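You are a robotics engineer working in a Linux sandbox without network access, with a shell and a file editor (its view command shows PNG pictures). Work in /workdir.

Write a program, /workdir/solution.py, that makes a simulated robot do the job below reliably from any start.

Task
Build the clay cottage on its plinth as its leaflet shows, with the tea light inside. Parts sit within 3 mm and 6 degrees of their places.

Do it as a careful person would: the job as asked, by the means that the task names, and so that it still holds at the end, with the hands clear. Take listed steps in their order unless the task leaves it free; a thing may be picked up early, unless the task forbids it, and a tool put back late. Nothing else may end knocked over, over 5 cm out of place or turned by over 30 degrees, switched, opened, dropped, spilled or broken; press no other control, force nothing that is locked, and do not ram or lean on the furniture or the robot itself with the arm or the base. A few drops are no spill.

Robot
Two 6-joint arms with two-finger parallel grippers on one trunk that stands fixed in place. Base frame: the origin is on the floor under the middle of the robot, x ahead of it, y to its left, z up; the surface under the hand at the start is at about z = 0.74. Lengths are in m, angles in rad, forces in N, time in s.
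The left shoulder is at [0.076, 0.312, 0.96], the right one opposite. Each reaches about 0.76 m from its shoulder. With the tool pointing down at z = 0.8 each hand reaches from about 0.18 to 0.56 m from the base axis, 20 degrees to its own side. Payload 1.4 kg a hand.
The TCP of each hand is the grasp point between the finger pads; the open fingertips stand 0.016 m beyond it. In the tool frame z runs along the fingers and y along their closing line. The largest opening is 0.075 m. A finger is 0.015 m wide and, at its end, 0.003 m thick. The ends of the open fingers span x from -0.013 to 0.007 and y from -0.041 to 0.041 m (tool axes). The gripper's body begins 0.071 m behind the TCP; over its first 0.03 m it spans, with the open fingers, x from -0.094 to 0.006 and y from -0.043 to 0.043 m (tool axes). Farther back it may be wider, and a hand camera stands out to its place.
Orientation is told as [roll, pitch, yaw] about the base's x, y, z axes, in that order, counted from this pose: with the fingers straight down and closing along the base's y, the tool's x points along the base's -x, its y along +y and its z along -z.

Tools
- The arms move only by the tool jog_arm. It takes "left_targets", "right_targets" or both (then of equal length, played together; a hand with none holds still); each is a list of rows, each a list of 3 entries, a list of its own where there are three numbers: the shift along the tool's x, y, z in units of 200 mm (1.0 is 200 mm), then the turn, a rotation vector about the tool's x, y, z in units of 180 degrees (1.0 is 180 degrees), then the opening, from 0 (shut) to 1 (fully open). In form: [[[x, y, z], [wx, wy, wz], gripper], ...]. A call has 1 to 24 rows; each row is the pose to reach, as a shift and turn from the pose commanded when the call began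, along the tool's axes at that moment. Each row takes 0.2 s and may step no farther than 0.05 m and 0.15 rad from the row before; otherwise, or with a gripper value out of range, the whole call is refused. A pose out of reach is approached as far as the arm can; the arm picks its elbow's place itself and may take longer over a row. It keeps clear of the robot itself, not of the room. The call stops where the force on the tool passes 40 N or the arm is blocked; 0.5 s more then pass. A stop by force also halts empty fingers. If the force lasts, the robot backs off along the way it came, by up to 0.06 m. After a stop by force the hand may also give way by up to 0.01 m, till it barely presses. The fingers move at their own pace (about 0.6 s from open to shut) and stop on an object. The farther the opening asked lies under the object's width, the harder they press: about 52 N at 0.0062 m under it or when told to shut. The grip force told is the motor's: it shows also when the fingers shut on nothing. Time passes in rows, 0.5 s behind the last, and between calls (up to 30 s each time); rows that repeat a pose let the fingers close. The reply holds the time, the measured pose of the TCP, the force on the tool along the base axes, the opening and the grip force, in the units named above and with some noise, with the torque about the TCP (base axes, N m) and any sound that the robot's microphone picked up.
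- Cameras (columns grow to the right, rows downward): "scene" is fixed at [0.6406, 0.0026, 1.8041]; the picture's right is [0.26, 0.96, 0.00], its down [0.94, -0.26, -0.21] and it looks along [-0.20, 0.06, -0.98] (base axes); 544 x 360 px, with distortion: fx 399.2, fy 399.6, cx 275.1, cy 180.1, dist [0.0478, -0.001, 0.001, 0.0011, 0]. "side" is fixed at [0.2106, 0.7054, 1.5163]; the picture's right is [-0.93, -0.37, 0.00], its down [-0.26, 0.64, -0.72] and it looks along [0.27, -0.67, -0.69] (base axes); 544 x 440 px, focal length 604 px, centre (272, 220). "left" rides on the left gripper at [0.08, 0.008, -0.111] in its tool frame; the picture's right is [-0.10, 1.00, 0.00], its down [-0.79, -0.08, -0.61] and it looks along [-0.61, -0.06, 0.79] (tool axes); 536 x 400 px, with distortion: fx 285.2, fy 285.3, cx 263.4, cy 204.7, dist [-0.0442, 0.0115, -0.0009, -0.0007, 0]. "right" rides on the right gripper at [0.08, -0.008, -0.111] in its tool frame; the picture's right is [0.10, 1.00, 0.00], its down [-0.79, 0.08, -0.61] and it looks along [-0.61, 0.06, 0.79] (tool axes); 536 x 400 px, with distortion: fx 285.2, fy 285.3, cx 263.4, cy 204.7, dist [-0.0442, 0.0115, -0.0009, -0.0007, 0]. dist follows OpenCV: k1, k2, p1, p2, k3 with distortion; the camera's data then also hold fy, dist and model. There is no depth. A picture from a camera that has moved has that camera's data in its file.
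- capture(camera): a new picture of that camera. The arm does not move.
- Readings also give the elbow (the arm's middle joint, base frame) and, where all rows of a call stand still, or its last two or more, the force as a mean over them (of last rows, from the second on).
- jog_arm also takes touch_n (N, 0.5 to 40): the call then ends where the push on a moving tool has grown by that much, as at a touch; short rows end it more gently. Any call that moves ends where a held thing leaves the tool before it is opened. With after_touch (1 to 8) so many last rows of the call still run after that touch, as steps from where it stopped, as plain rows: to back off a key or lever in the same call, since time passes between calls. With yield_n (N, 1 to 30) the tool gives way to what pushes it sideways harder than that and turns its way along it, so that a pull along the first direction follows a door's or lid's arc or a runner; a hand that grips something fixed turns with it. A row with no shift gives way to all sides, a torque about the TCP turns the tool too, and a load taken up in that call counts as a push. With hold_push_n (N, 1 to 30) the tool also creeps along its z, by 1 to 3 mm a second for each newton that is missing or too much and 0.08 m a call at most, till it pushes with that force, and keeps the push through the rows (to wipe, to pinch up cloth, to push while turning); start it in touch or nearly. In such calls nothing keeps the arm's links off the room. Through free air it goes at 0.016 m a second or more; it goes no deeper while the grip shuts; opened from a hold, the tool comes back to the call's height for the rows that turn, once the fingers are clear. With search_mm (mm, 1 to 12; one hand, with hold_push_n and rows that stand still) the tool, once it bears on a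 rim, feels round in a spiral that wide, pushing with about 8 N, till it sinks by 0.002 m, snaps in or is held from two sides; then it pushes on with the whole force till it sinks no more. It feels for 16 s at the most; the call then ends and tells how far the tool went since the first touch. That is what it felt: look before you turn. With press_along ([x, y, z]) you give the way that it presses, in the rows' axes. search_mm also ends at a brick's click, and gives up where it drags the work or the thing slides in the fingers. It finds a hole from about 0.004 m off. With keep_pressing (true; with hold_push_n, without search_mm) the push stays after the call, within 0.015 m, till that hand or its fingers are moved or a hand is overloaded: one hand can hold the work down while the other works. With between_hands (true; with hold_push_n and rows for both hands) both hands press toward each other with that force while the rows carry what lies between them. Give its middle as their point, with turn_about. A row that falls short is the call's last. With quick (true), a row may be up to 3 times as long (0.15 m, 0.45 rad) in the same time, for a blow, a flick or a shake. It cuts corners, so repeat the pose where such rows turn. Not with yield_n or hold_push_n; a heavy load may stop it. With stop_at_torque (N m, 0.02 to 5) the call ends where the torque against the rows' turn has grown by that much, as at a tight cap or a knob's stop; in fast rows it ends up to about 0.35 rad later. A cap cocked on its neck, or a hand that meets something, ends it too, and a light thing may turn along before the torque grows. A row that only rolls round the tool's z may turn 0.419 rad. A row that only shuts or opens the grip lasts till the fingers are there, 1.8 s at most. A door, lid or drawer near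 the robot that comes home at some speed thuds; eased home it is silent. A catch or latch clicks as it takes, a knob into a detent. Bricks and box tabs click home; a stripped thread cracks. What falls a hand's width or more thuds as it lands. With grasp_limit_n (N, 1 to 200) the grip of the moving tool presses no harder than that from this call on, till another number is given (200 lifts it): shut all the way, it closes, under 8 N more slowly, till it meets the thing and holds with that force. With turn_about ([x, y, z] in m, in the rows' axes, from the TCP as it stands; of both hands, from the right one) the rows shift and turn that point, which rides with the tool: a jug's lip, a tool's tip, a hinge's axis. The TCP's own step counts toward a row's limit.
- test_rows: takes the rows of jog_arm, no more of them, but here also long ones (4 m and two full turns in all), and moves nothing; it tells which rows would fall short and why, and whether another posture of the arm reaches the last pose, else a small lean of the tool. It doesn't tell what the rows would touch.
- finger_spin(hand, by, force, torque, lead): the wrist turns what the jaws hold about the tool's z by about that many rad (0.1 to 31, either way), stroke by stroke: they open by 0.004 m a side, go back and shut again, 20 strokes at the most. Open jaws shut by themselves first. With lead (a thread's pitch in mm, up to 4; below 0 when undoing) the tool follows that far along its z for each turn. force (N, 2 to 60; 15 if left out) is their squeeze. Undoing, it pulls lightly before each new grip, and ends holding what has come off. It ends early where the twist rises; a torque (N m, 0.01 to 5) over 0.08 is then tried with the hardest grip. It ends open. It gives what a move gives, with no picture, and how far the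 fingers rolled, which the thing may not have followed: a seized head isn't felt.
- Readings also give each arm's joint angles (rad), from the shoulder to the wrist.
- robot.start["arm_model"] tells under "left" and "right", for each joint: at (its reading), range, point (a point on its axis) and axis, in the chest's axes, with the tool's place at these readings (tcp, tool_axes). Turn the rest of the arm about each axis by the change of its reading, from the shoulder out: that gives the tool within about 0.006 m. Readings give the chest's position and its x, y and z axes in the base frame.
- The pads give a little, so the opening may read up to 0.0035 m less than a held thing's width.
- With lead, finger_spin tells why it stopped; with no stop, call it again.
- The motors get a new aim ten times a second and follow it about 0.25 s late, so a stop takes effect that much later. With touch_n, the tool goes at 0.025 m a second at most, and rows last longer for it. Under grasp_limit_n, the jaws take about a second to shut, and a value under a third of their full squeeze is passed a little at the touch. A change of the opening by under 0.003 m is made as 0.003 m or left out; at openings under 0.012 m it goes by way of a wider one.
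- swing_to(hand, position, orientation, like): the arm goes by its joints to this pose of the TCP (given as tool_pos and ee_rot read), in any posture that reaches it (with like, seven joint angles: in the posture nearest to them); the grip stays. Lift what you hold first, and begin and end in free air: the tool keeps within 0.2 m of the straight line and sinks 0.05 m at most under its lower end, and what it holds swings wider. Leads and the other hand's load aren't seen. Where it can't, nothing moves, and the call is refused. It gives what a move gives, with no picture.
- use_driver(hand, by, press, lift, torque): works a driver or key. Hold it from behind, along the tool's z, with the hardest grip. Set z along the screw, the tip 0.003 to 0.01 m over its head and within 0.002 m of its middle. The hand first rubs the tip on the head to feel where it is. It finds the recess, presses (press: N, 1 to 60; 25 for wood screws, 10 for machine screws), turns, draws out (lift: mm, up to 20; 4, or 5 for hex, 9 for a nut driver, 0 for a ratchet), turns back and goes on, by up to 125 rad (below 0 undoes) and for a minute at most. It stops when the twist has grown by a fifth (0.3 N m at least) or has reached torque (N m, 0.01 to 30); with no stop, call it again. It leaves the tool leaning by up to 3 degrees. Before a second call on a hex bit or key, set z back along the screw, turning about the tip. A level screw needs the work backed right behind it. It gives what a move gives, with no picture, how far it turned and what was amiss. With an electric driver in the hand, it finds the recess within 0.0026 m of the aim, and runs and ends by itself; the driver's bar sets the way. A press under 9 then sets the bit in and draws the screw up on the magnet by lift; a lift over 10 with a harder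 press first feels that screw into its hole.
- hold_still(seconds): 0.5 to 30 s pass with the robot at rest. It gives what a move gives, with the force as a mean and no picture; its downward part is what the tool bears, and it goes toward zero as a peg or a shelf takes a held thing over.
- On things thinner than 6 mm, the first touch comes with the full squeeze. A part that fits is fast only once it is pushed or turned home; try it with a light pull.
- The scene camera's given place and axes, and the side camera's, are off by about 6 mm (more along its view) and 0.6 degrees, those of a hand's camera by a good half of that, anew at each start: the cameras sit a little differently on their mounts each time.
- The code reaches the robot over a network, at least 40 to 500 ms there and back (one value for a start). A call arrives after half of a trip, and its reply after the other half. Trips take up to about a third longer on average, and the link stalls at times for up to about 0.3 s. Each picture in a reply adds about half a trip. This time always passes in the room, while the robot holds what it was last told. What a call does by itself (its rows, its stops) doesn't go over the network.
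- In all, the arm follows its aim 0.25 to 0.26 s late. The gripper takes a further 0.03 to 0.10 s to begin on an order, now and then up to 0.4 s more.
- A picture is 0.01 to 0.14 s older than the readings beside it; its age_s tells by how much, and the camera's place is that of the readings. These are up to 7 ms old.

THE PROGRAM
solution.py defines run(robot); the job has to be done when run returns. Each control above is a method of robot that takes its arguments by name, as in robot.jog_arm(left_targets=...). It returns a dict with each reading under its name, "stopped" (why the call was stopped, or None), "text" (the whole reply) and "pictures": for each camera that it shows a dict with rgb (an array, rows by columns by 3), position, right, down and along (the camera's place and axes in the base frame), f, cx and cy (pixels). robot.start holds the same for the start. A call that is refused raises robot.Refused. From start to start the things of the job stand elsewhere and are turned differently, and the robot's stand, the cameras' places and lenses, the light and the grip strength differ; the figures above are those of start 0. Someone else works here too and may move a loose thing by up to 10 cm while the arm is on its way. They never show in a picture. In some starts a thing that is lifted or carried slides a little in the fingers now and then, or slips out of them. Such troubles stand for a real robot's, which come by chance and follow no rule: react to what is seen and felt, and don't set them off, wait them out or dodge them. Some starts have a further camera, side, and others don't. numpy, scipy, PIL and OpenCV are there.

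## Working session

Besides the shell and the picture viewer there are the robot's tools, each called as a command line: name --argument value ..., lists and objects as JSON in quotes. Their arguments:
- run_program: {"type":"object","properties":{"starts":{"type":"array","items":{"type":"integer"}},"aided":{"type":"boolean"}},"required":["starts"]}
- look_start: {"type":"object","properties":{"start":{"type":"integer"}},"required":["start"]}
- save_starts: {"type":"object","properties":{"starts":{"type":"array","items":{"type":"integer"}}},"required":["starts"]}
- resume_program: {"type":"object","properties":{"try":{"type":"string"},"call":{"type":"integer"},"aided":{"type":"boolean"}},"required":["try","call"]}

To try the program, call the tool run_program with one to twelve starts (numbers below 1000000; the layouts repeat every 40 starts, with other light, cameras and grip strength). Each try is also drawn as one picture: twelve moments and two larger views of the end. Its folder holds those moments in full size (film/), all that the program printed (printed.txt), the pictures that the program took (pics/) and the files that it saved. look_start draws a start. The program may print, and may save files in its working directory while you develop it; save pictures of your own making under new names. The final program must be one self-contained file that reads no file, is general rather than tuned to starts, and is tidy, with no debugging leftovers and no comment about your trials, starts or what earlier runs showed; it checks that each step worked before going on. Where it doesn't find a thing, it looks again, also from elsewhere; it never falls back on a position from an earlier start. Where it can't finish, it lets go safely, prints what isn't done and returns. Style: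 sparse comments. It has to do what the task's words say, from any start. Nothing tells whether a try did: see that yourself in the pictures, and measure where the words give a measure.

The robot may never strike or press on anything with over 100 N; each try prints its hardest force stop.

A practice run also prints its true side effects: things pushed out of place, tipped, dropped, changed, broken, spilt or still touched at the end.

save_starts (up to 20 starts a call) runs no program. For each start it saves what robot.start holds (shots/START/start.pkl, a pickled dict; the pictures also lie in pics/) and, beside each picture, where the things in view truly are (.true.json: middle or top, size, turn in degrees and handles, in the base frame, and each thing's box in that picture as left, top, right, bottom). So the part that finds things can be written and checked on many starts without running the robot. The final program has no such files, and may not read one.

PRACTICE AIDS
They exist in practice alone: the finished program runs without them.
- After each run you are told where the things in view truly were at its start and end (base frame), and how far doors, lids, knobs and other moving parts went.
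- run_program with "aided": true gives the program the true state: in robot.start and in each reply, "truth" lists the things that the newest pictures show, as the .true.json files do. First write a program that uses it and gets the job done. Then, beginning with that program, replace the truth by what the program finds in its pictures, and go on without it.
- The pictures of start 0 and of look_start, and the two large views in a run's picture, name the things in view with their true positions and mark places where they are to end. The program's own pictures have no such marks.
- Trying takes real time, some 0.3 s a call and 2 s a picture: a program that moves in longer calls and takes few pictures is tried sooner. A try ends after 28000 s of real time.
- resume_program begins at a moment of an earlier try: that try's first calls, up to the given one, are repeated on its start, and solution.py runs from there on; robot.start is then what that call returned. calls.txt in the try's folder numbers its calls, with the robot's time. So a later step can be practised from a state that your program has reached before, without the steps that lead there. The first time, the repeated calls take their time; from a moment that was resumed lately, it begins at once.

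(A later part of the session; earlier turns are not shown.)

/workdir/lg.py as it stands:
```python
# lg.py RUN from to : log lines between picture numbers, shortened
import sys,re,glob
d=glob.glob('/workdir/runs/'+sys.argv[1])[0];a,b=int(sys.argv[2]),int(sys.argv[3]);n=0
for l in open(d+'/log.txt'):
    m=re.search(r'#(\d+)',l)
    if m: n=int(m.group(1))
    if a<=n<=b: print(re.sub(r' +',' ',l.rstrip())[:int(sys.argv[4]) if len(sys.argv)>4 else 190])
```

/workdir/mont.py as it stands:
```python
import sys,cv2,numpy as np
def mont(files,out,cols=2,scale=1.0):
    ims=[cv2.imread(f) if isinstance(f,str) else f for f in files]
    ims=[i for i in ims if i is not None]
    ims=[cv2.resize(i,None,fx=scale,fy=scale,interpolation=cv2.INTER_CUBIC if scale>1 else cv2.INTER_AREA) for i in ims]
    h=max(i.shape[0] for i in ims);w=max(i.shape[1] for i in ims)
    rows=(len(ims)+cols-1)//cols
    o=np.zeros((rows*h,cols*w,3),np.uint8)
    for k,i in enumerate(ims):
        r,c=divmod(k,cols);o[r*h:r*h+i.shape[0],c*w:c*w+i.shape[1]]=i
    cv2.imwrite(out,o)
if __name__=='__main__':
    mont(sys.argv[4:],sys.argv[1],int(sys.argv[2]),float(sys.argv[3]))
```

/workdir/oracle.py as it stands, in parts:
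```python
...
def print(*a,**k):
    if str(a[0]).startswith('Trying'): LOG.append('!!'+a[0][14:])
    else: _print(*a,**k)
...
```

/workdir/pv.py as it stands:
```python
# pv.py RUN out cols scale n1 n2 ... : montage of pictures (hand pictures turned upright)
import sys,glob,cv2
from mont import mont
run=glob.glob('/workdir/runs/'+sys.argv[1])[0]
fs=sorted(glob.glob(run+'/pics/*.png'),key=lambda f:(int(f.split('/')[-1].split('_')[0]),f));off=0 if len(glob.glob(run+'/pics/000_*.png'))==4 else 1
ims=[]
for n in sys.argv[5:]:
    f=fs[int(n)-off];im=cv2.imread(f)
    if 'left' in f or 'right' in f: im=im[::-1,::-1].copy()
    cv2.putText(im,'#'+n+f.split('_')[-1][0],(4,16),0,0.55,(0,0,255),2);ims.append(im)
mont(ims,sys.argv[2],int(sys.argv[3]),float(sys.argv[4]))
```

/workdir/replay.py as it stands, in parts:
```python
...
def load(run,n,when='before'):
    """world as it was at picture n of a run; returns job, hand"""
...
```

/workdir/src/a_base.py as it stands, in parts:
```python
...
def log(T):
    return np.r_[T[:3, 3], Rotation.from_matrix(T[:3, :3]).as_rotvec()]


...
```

```bash
cd /workdir && python3 - <<'EOF'
import pickle
S=pickle.load(open('runs/022_start5/log.pkl','rb'))
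e=[x for x in S if x['n']==244][0]
print(type(e['truth']))
t=e['truth']
for x in (t if isinstance(t,list) else t.items()): print(x)
EOF
python3 lg.py 022_start5 213 231; python3 pv.py 022_start3 /tmp/b.png 3 0.9 58 61 62 64 102 105
```

```text
<class 'list'>
{'name': 'cottage plinth', 'centre': [0.39, 0.003, 0.747], 'size': [0.215, 0.136, 0.014], 'yaw': -52.0, 'tilt': 0, 'foot_top_z': [0.74, 0.754]}
{'name': 'doorway gable', 'centre': [0.374, -0.01, 0.789], 'size': [0.105, 0.008, 0.086], 'yaw': -52.0, 'tilt': 0, 'foot_top_z': [0.746, 0.832]}
{'name': 'window gable', 'centre': [0.426, 0.031, 0.789], 'size': [0.105, 0.008, 0.086], 'yaw': -52.0, 'tilt': 1, 'foot_top_z': [0.746, 0.832]}
{'name': 'side wall', 'centre': [0.421, -0.017, 0.773], 'size': [0.056, 0.008, 0.055], 'yaw': 38.0, 'tilt': 0, 'foot_top_z': [0.746, 0.801]}
{'name': 'side wall', 'centre': [0.38, 0.037, 0.773], 'size': [0.056, 0.008, 0.055], 'yaw': -142.0, 'tilt': 0, 'foot_top_z': [0.746, 0.801]}
{'name': 'clay door', 'centre': [0.35, -0.009, 0.768], 'size': [0.022, 0.007, 0.045], 'yaw': 39.0, 'tilt': 0, 'foot_top_z': [0.746, 0.791]}
{'name': 'clay fence', 'centre': [0.402, -0.073, 0.763], 'size': [0.052, 0.007, 0.034], 'yaw': -52.0, 'tilt': 0, 'foot_top_z': [0.746, 0.78]}
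{'name': 'roof half', 'centre': [0.383, 0.034, 0.822], 'size': [0.049, 0.088, 0.023], 'yaw': 128.0, 'tilt': 35, 'foot_top_z': [0.798, 0.846]}
{'name': 'roof half', 'centre': [0.42, -0.011, 0.822], 'size': [0.049, 0.088, 0.023], 'yaw': -52.0, 'tilt': 35, 'foot_top_z': [0.798, 0.846]}
{'name': 'roof ridge', 'centre': [0.403, 0.011, 0.836], 'size': [0.022, 0.088, 0.021], 'yaw': -52.0, 'tilt': 0, 'foot_top_z': [0.826, 0.847]}
{'name': 'chimney', 'centre': [0.403, 0.011, 0.855], 'size': [0.019, 0.019, 0.032], 'yaw': -104.0, 'tilt': 0, 'foot_top_z': [0.839, 0.871]}
{'name': 'poplar tree', 'centre': [0.469, -0.295, 0.78], 'size': [0.025, 0.025, 0.072], 'yaw': -55.0, 'tilt': 0, 'foot_top_z': [0.744, 0.816]}
{'name': 'round tree', 'centre': [0.495, -0.332, 0.766], 'size': [0.033, 0.033, 0.044], 'yaw': -55.0, 'tilt': 0, 'foot_top_z': [0.744, 0.788]}
{'name': 'battery tea light', 'centre': [0.401, 0.01, 0.767], 'size': [0.038, 0.038, 0.036], 'yaw': -45.0, 'tilt': 0, 'foot_top_z': [0.749, 0.785]}
{'name': 'slotted board', 'centre': [0.494, 0.213, 0.747], 'size': [0.196, 0.146, 0.015], 'yaw': -90.0, 'tilt': 0, 'foot_top_z': [0.74, 0.755]}
{'name': 'peg board', 'centre': [0.454, -0.275, 0.747], 'size': [0.19, 0.1, 0.015], 'yaw': -55.0, 'tilt': 0, 'foot_top_z': [0.74, 0.755]}
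1086 #213 R at[0.7 -0.8 57.7 -0.5 -0.6 -0.2] lag[1.9 0.5 1.8] PL:196/0.91/1.00 rid:91/0.87/0.98
1086 #214 L at[0.7 -0.8 57.7 -0.5 -0.6 -0.2]
1086 #215 R at[0.5 -0.9 57.6 -0.3 -0.7 -0.2] lag[1.9 0.5 1.8] PL:199/0.91/1.00 rid:93/0.89/0.98
1102 #216 L at[0.4 -0.9 57.4 -0.3 -0.6 -0.2] PL:353/0.95/1.00 rid:160/0.93/0.99
1104 #217 L at[0.3 -2.4 20.3 -0.4 -0.3 0.0] PL:354/0.95/1.00 rid:171/0.92/0.98
1104 #218 R at[-0.1 -1.8 20.2 -0.4 -0.4 0.2] PL:218/0.89/0.99 rid:94/0.77/0.97
1104 INSERT ridge 12
1106 #219 L at[0.5 -0.4 11.7 -0.1 0.1 -0.1] PL:352/0.95/1.00 r2:120/0.51/0.94 rid:163/0.70/1.00
1106 #220 R at[1.9 -0.3 10.9 -0.1 -0.1 -0.1] PL:214/0.89/0.99 rid:89/0.74/0.98
1112 #221 L at[0.1 0.5 0.0 -0.4 0.1 -0.1] PL:351/0.95/1.00 rid:152/0.68/1.00
1112 #222 R at[0.6 0.5 -0.1 0.1 0.0 -0.0] PL:229/0.91/0.99 rid:82/0.78/0.98
1112 FEEL rid (1, 1) (1.9 -0.3 10.9 t-0.1 l0.1) (0.3 -0.6 2.8 t0.1 l0.2) (-0.1 0.5 -0.2 t0.1 l0.0) seen (0.6 0.5 -0.1 t0.0 l-0.1) pl 0.6
1112 IN rid 12 1
1112 release
1118 #223 L at[0.6 1.3 -0.5 0.1 -0.1 -0.1] PL:353/0.94/1.00 rid:239/0.76/1.00
1118 #224 R at[0.6 1.8 -0.2 0.2 -0.0 0.0] PL:188/0.91/1.00 rid:101/0.88/1.00
1118 DONE ridge [0.6 1.8 -0.2 0.2 -0.0 0.0] True
1118 REVIEW
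1132 #225 L at[0.6 1.9 -0.3 0.3 -0.1 0.1] PL:392/0.90/1.00 rid:202/0.92/1.00
1153 #226 R at[0.5 1.9 -0.3 0.2 0.0 0.1] PL:269/0.92/1.00 rid:241/0.99/1.00
1153 #227 R at[0.5 2.0 -0.3 0.2 0.0 0.0] PL:264/0.92/1.00 rid:241/0.99/1.00
1174 #228 L at[0.6 2.0 -0.3 0.3 -0.2 -0.0] PL:199/0.89/1.00 rid:237/0.88/1.00
1174 final tea light [0.7 -0.3 0.3 -0.6 -0.5 0.2]
1174 final doorway gable [-0.1 -0.4 -0.2 0.2 -0.0 0.1]
1174 final window gable [-0.1 -0.1 -0.0 -0.5 -0.1 -0.0]
1174 final wall 1 [-0.8 -0.3 -0.1 0.2 -0.4 0.0]
1174 final wall 2 [-1.1 0.0 -0.9 -0.5 0.3 -0.1]
1174 final fence [0.4 0.3 -0.6 0.2 0.1 -0.0]
1174 final door [0.4 -0.1 -0.7 0.0 -0.2 1.2]
1174 final roof 1 [0.6 -0.2 -0.3 -0.4 0.0 -0.1]
1174 final roof 2 [-0.0 2.0 -0.3 0.2 1.1 0.3]
1174 final ridge [0.6 2.0 -0.3 0.3 -0.2 -0.0]
1174 final chimney [237.5 -133.1 -92.9 0.6 -0.2 -3.1]
1174 final poplar [362.3 -157.7 -0.4 0.2 -0.1 -3.1]
1174 final round tree [247.4 -153.1 -0.4 0.1 -0.1 -3.1]
1184 #229 L PL:388/0.94/1.00
1184 GRASP chimney right cost 0.5 pitch 7 [ 442. -271. 746.] take [ 1. -0. 32.]
1193 #230 R to[-9.3 -0.2 -79.7 -0.0 -0.3 0.1] lag[-0.4 -0.9 1.4] PL:231/0.96/0.99 PB:177/0.93/1.00 chi:122/0.99/0.96
1195 #231 R to[-5.7 -1.9 -43.9 0.1 0.1 -0.1] lag[ 3. -0.2 3.1] PL:107/0.99/1.00 PB:159/1.00/1.00 chi:126/0.96/0.97
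```

View /tmp/b.png

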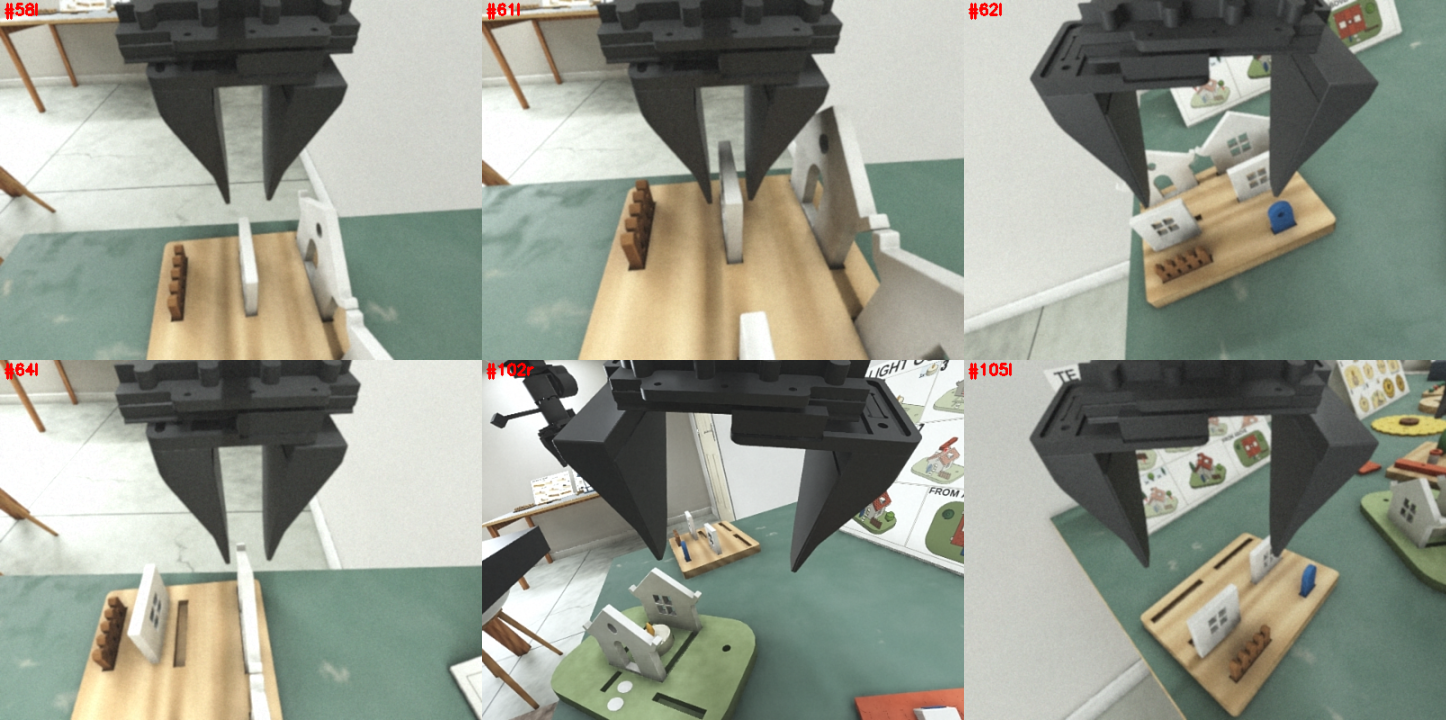

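```bash
cd /workdir && cat > tr.py <<'EOF'
# tr.py RUN name from to : true centre of things over pictures
import pickle,sys,glob
S=pickle.load(open(glob.glob('/workdir/runs/'+sys.argv[1])[0]+'/log.pkl','rb'));last=None
for e in S:
    if int(sys.argv[3])<=e['n']<=int(sys.argv[4]):
        o=[(x['name'][:9],[round(v*1e3) for v in x['centre']],x['yaw'],x['tilt']) for x in e['truth'] or [] if any(k in x['name'] for k in sys.argv[2].split(','))]
        if o and o!=last: print(e['n'],*o);last=o
EOF
python3 tr.py 022_start5 ridge 217 262; python3 tr.py 022_start5 roof\ half 195 215; python3 lg.py 022_start5 196 206; echo; python3 lg.py 022_start28 176 196; python3 lg.py 022_start28 215 236;  python3 lg.py 022_start7 168 176; python3 lg.py 022_start5 42 47
```

```text
217 ('roof ridg', [399, 9, 857], -51.0, 1)
219 ('roof ridg', [401, 9, 847], -52.0, 0)
221 ('roof ridg', [401, 10, 836], -52.0, 0)
223 ('roof ridg', [403, 11, 836], -52.0, 0)
241 ('roof ridg', [402, 11, 836], -52.0, 0)
243 ('roof ridg', [403, 11, 836], -52.0, 0)
259 ('roof ridg', [402, 11, 836], -52.0, 0)
261 ('roof ridg', [403, 11, 836], -52.0, 0)
195 ('roof half', [382, 33, 822], 128.0, 35) ('roof half', [424, -20, 835], -52.0, 34)
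196 ('roof half', [382, 33, 822], 128.0, 35) ('roof half', [420, -11, 831], -52.0, 34)
197 ('roof half', [382, 33, 822], 128.0, 35) ('roof half', [419, -11, 831], -52.0, 34)
198 ('roof half', [382, 33, 822], 128.0, 35) ('roof half', [419, -12, 823], -52.0, 34)
200 ('roof half', [382, 33, 822], 128.0, 35) ('roof half', [420, -12, 822], -52.0, 35)
 974 #196 L at[-6.4 1.8 6.6 0.3 0.4 0.2] PL:167/0.81/1.00 r2:371/0.73/0.95
 974 #197 R at[-5.7 1.8 6.8 0.0 -0.0 0.1] lag[ 2.3 -0.4 0.1] PL:117/0.75/0.86 r2:200/0.85/0.97
 980 #198 L at[-1.4 0.6 0.1 0.2 1.1 0.1] PL:166/0.79/1.00 r2:221/0.88/0.96
 980 #199 R at[-0.9 0.6 0.2 -0.2 0.0 -0.0] lag[1.3 0.8 0.7] PL:119/0.75/0.89 r2:201/0.84/0.97
 980 FEEL r2 (1, 1) (-5.7 1.8 6.8 t-0.0 l-0.0) (-0.8 -0.4 -0.1 t0.1 l0.2) seen (-0.9 0.6 0.2 t0.0 l0.2) pl 0.0
 980 IN r2 5 1
 980 release
 985 #200 L at[-0.2 1.1 -0.2 0.5 1.6 -0.1] PL:167/0.83/1.00 r2:278/0.82/0.92
 985 #201 R at[-0.3 1.5 -0.2 0.2 1.0 0.1] lag[2.5 0.5 1.8] PL:145/0.92/0.89 r2:234/0.85/0.97
 985 DONE roof 2 [-0.3 1.5 -0.2 0.2 1.0 0.1] True
 985 REVIEW
1003 #202 L at[0.5 0.6 0.0 -0.1 0.7 0.0] PL:239/0.93/1.00 r2:274/0.82/0.93
1023 #203 R at[0.1 1.2 0.0 -0.1 0.6 0.3] PL:235/0.91/1.00 r2:362/0.90/0.95
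1023 #204 R at[0.1 1.3 -0.0 -0.1 0.6 0.3] PL:242/0.88/1.00 r2:341/0.90/0.95
1048 #205 L at[0.1 1.3 0.0 -0.1 0.9 0.3] PL:256/0.96/1.00 r2:177/0.86/0.99
1048 final tea light [0.7 -0.4 0.3 -0.6 -0.5 0.2]
1048 final doorway gable [0.1 -0.4 -0.3 0.3 -0.0 0.0]
1048 final window gable [-0.5 -0.2 -0.0 -0.4 0.1 0.0]
1048 final wall 1 [-1.1 0.3 -0.5 0.4 -0.0 -0.1]
1048 final wall 2 [-1.2 -0.0 -0.8 -0.5 0.2 -0.1]
1048 final fence [0.3 0.2 -0.6 -0.0 0.2 -0.2]
1048 final door [0.3 -0.2 -0.3 0.2 0.1 -0.1]
1048 final roof 1 [0.1 0.1 -0.0 -0.5 0.8 -0.1]
1048 final roof 2 [0.1 1.3 0.0 -0.1 0.9 0.3]
1048 final ridge [190.0 -130.5 -80.3 0.4 -0.2 -2.9]
1048 final chimney [237.0 -133.0 -92.5 0.2 -0.1 -3.1]
1048 final poplar [361.9 -157.3 -0.1 0.3 -0.2 -3.1]
1048 final round tree [246.7 -152.6 -0.0 0.2 -0.1 -3.1]
1057 #206 L PL:91/0.75/1.00 PB:273/0.96/1.00 rid:254/0.93/1.00
1057 GRASP ridge right cost 1.1 pitch 7 [ 416. -232. 745.] take [-0. -1. 25.]

 959 #176 L at[-0.8 0.7 -0.5 -0.2 -0.1 -0.1] lag[-0.4 -1.2 1.4] PL:189/0.94/1.00 w1:13/1.00/0.68
 959 FEEL w1 (1, 1) (0.2 -0.4 11.2 t0.1 l7.6) (-0.2 1.6 2.5 t-0.0 l7.8) (-1.5 1.8 -0.2 t-0.1 l0.2) (1.6 -0.1 0.1 t-0.4 l0.1) (-3.3 -0.7 4.5 t0.4 l0.4) (-1.0 0.1 -1.0 t0.1 l0.3) seen (-0.8 0.
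 959 IN w1 12 1
 959 release
 965 #177 R at[-0.2 -0.2 -0.1 -0.2 -0.0 -0.2] PL:505/0.82/1.00 w1:117/0.68/1.00
 965 #178 L at[-0.1 -0.2 -0.1 -0.1 -0.0 -0.3] lag[-1. 0.1 -2.3] PL:199/0.96/0.99 w1:101/0.97/1.00
 965 DONE wall 1 [-0.1 -0.2 -0.1 -0.1 -0.0 -0.3] True
 965 SLIDE slotted board [499. 181.] -99 by [ 57. -19.] -3
 973 GRASP door left cost 1.2 pitch 8 [436. 139. 745.] take [ 0. 0. 38.]
 976 #179 L to[-12.0 -2.1 -76.1 0.0 -0.2 -0.0] lag[-2.2 -0.6 2.6] PL:204/0.92/1.00 SB:278/0.99/1.00 door:86/0.96/0.98
 978 #180 L to[-6.2 -0.7 -44.5 -0.2 0.1 0.2] lag[-0.2 -2.5 3.7] PL:132/0.95/1.00 SB:279/0.98/1.00 door:79/0.82/0.98
 980 #181 L to[-3.2 -0.3 -22.3 -0.3 -0.1 0.1] lag[ 1.2 -1.6 4.1] PL:92/0.96/1.00 SB:271/0.98/1.00 door:80/0.92/0.97
 981 #182 L to[-0.1 -0.4 -0.1 -0.3 -0.0 0.3] lag[ 1.3 -1.3 3.6] PL:76/0.98/1.00 SB:253/0.98/1.00 door:83/0.83/0.96
 983 gripped 6.0 of 7.0
 986 release
 991 LOCATE slotted board True
 994 #183 L PL:181/0.95/1.00 SB:466/0.98/1.00 MOVED SB[-4.3 -7.4 0.2 -0.1 0.0 5.0]
 994 found slotted board [549. 169. 754.] -97
1008 #184 R PL:518/0.93/1.00 SB:447/0.90/1.00
1008 GRASP door left cost 1.2 pitch 8 [488. 123. 745.] take [ 5. 0. 40.]
1011 #185 L to[-11.5 -0.9 -75.1 -0.0 -0.2 -0.5] lag[-0.8 0.3 2.1] PL:261/0.95/1.00 SB:268/0.99/1.00 door:89/0.92/0.98
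1013 #186 L to[-7.0 -1.5 -44.3 0.0 -0.2 -0.3] lag[-0.2 -1.3 4. ] PL:233/0.97/1.00 SB:277/0.98/1.00 door:83/0.95/0.96
1015 #187 L to[-3.9 -1.4 -21.4 0.1 -0.2 -0.3] lag[-0.7 -2.6 3.9] PL:179/0.96/1.00 SB:271/0.97/1.00 door:81/0.93/0.97
1016 #188 L to[0.4 -0.2 -1.0 -0.1 0.1 -0.2] lag[ 0.3 -2. 4.6] PL:145/0.95/1.00 SB:257/0.96/1.00 door:83/0.89/0.95
1018 gripped 6.0 of 7.0
1021 #189 L lag[-0.6 1.1 -2.3] PL:312/0.93/1.00 door:51/1.00/0.99
1021 PLACE door in hand [1.3 -0.1 -0.6 -0.2 -0.7 -0.5] pitch 8
1024 #190 R PL:518/0.93/1.00 door:35/1.00/0.76
1024 #191 L lag[-0.3 -1. 0.9] PL:230/0.87/1.00 door:52/0.94/0.97
1030 TROUBLE in place the left hand came down on something
1037 LOCATE plinth True
1048 #192 R PL:538/0.85/1.00
1048 found plinth [399. -48. 754.] -4
1073 #193 R at[-9.4 -12.7 76.8 -0.9 0.6 0.7] PL:528/0.89/0.99 door:48/1.00/0.97
1073 PLACE door in hand [-0.0 0.0 -0.0 -0.0 0.0 0.1] pitch 7
1074 #194 R PL:531/0.90/1.00 door:46/0.83/1.00
1074 #195 L lag[-1.3 -0.6 -2.9] PL:237/0.87/1.00 door:52/0.94/0.98
1080 TROUBLE in place the left hand came down on something
1086 LOCATE plinth True
1098 #196 R PL:515/0.86/1.00
1098 found plinth [399. -48. 754.] -4
1279 #215 L lag[-1.1 -0.7 0.4] PL:244/0.83/1.00 gD:326/0.35/0.85 door:53/0.96/0.98
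1286 TROUBLE in place the left hand came down on something
1296 LOCATE plinth True
1310 #216 R PL:553/0.84/1.00 gD:328/0.32/0.97
1310 found plinth [399. -48. 754.] -4
1310 RELAY door
1310 #217 R at[-9.3 -11.2 77.2 -0.6 -0.2 0.3] PL:552/0.85/1.00 gD:336/0.35/0.97 door:49/0.98/0.99
1310 PLACE door in hand [-0.0 -0.0 0.0 -0.0 0.0 0.1] pitch 6
1327 #218 R PL:550/0.90/1.00 gD:324/0.34/0.97 door:71/0.96/1.00
1327 #219 L lag[-2.5 -1.2 -1.2] PL:460/0.87/1.00 gD:343/0.42/0.93 door:53/1.00/1.00
1327 #220 R PL:555/0.89/1.00 gD:323/0.33/0.97 door:68/0.98/0.93
1327 #221 L lag[-2.5 -1.2 -1.2] PL:460/0.87/1.00 gD:344/0.40/0.92 door:54/1.00/1.00
1338 #222 R PL:543/0.90/0.99 gD:328/0.32/0.97 door:36/0.85/1.00
1338 #223 L lag[ 0.3 -1.4 3.5] PL:245/0.84/1.00 gD:191/0.37/0.94 door:54/1.00/1.00
1338 INSERT door 8
1341 #224 R PL:553/0.88/0.99 gD:326/0.35/0.97 door:35/0.94/1.00
1341 #225 L lag[ 1.6 -0.6 3.2] PL:231/0.83/1.00 gD:153/0.21/0.90 door:54/0.93/1.00
1346 #226 R PL:549/0.88/0.99 gD:318/0.30/0.97 door:29/0.85/1.00
1346 #227 L lag[-0.5 -0.2 0.7] PL:223/0.84/1.00 gD:140/0.18/0.91 door:57/0.90/1.00
1346 FEEL door (1, 1) (-0.3 1.0 7.9 t-0.2 l-0.1) (1.7 0.2 0.3 t-0.3 l-0.1) seen (1.2 0.0 0.6 t-0.7 l-0.2) pl 0.1
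1346 IN door 8 1
1346 release
1353 #228 R PL:549/0.89/1.00 door:98/0.54/1.00 MOVED gD[-0.1 -0.5 0.1 -6.7 -0.0 -0.1]
1353 #229 L to[-10.5 0.1 -77.8 0.4 0.6 0.1] lag[-1.4 0.2 -2.7] PL:340/0.90/1.00 door:112/0.96/1.00
1353 DONE door [162.7 40.6 -5.6 -0.8 -0.7 -89.9] False
1353 LOCATE doorway gable True
1358 #230 L at[-0.6 -0.3 0.1 -6.7 0.1 -0.0] PL:226/0.90/1.00 gD:354/0.86/0.97
1358 found doorway gable [398. -68. 746.] 176
1358 STRAIGHTEN doorway gable [-0.6 -0.3 0.1 -6.7 0.1 -0.0]
1358 GRASP doorway gable right cost 0.4 pitch 15 [398. -68. 746.] take [ 0. 0. 68.]
1374 #231 R at[-0.6 -0.2 0.1 -6.7 0.0 -0.1] lag[ 0.8 -0.6 2.7] PL:372/0.79/0.98 gD:179/0.95/0.99
1375 #232 R at[-0.6 -0.1 0.1 -6.7 0.0 -0.1] lag[ 1. -0.8 1.4] PL:357/0.80/0.98 gD:163/0.95/0.99
1377 #233 R at[-0.5 -0.3 0.1 -6.8 -0.1 -0.0] lag[1.5 0.1 2.7] PL:319/0.81/0.99 gD:247/0.84/0.97
1378 #234 R at[-0.5 -0.3 0.0 -6.9 -0.1 -0.0] lag[2.4 0.3 3.3] PL:269/0.77/0.99 gD:194/0.72/0.96
1381 gripped 7.3 of 8.0
1383 release
1388 LOCATE doorway gable True
1389 #235 R at[-0.4 -0.5 0.1 -0.2 -0.1 0.4] PL:499/0.86/1.00 gD:242/0.82/0.99
1389 found doorway gable [398. -68. 746.] 176
1389 straightened True [-0.4 -0.5 0.1 -0.2 -0.1 0.4]
1398 END real 1843 cpu 473 ['fence', 'door', 'roof 1', 'roof 2', 'ridge', 'chimney', 'poplar', 'round tree']
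 745 #168 L PL:282/0.91/0.99 fen:90/0.83/0.93
 748 #169 R PL:86/0.99/1.00 fen:160/0.71/1.00
 748 #170 L PL:260/0.93/1.00 fen:90/0.86/0.94
 748 FEEL fen (1, 1) (1.1 -0.0 9.5 t0.2 l0.2) (0.5 -0.4 -1.1 t-0.3 l0.2) seen (1.1 0.3 -1.5 t0.4 l0.2) pl 0.0
 748 IN fen 8 1
 748 release
 754 #171 R PL:85/0.98/1.00 fen:332/0.75/0.98
 754 #172 L PL:372/0.91/1.00 fen:308/0.95/0.99
 754 DONE fence [106.9 88.7 -6.5 -0.7 0.2 -22.1] False
 789 #173 L PL:526/0.93/1.00 fen:223/0.84/0.98
 789 GRASP fence right cost 0.6 pitch 0 [436. 46. 739.] take [-11. 0. 31.]
 804 #174 R to[-2.9 2.9 -86.8 0.3 0.0 -0.1] lag[-0.7 3.5 -0.1] PL:406/0.98/1.00 fen:273/0.85/1.00
 807 TROUBLE in grasp the right hand came down on something
 826 LOCATE plinth True
 835 #175 L PL:333/0.87/1.00
 835 found plinth [361. -64. 753.] 164
 835 LOCATE fence True
 838 #176 L PL:349/0.99/1.00 fen:277/0.84/1.00
 838 found fence [436. 46. 738.] -38
 273 #42 L to[-1.0 0.8 -0.7 1.1 -0.4 -0.4] lag[ 1.4 -1.6 4.5] PL:469/0.90/1.00 SB:120/0.99/1.00 w2:162/0.87/0.96 r1:256/0.53/0.83
 275 gripped 7.0 of 8.0
 278 release
 283 LOCATE slotted board True
 287 #43 L PL:262/0.90/1.00 SB:191/0.93/1.00 MOVED SB[-0.5 4.6 0.0 -0.0 0.0 -1.5]
 287 found slotted board [508. 202. 755.] -92
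 306 #44 R PL:868/0.95/1.00 SB:200/0.95/1.00 gW:248/0.86/0.95
 306 GRASP window gable left cost 0.6 pitch 30 [562. 148. 745.] take [ 0. 0. 68.]
 314 #45 L to[-24.4 -2.6 -40.7 -2.1 0.2 1.0] lag[-0.5 -1.8 3.5] PL:778/0.94/1.00 SB:133/0.90/1.00 gW:248/0.88/1.00 MOVED gW[0.7 -1.9 0.2 -1.7 -0.2 -0.2]
 315 #46 L to[-27.2 6.1 -43.4 0.4 -0.8 0.7] lag[-4. -1.2 -6.5] PL:789/0.95/1.00 SB:118/0.97/1.00 gW:150/0.90/1.00 MOVED gW[0.6 1.7 -0.0 1.7 0.4 0.5]
 318 TROUBLE in grasp the left hand came down on something
 336 LOCATE plinth True
 342 #47 R PL:703/0.95/1.00
 342 found plinth [398. -5. 753.] -53
 342 LOCATE window gable True
```

```bash
cd /workdir && ls && wc -l src/*.py
```

```text
bundle.py
calib0.py
dev0.py
dev1.py
dev2.py
dev_live.py
ed.py
exp
exp_arms.py
exp_ctl.py
exp_ins.py
faces.py
fitgrip.py
fitkin.py
fitpart.py
fitpl.py
fitsb.py
ins.py
kitpar.py
lay.py
lg.py
mk.sh
mont.py
old
oracle.py
pics
plfit.pkl
pv.py
replay.py
runs
rv.py
sbfit.pkl
shots
solution.py
src
src_old1
src_old2
src_old3
src_old4
start0
step.py
summ.py
t.py
t2.py
tr.py
v
   171 src/a_base.py
   259 src/b_geo.py
   132 src/c_kit.py
   161 src/d_world.py
   399 src/e_view.py
   146 src/f_scene.py
   238 src/g_hand.py
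   175 src/h_plan.py
   551 src/i_job.py
  2232 total
```

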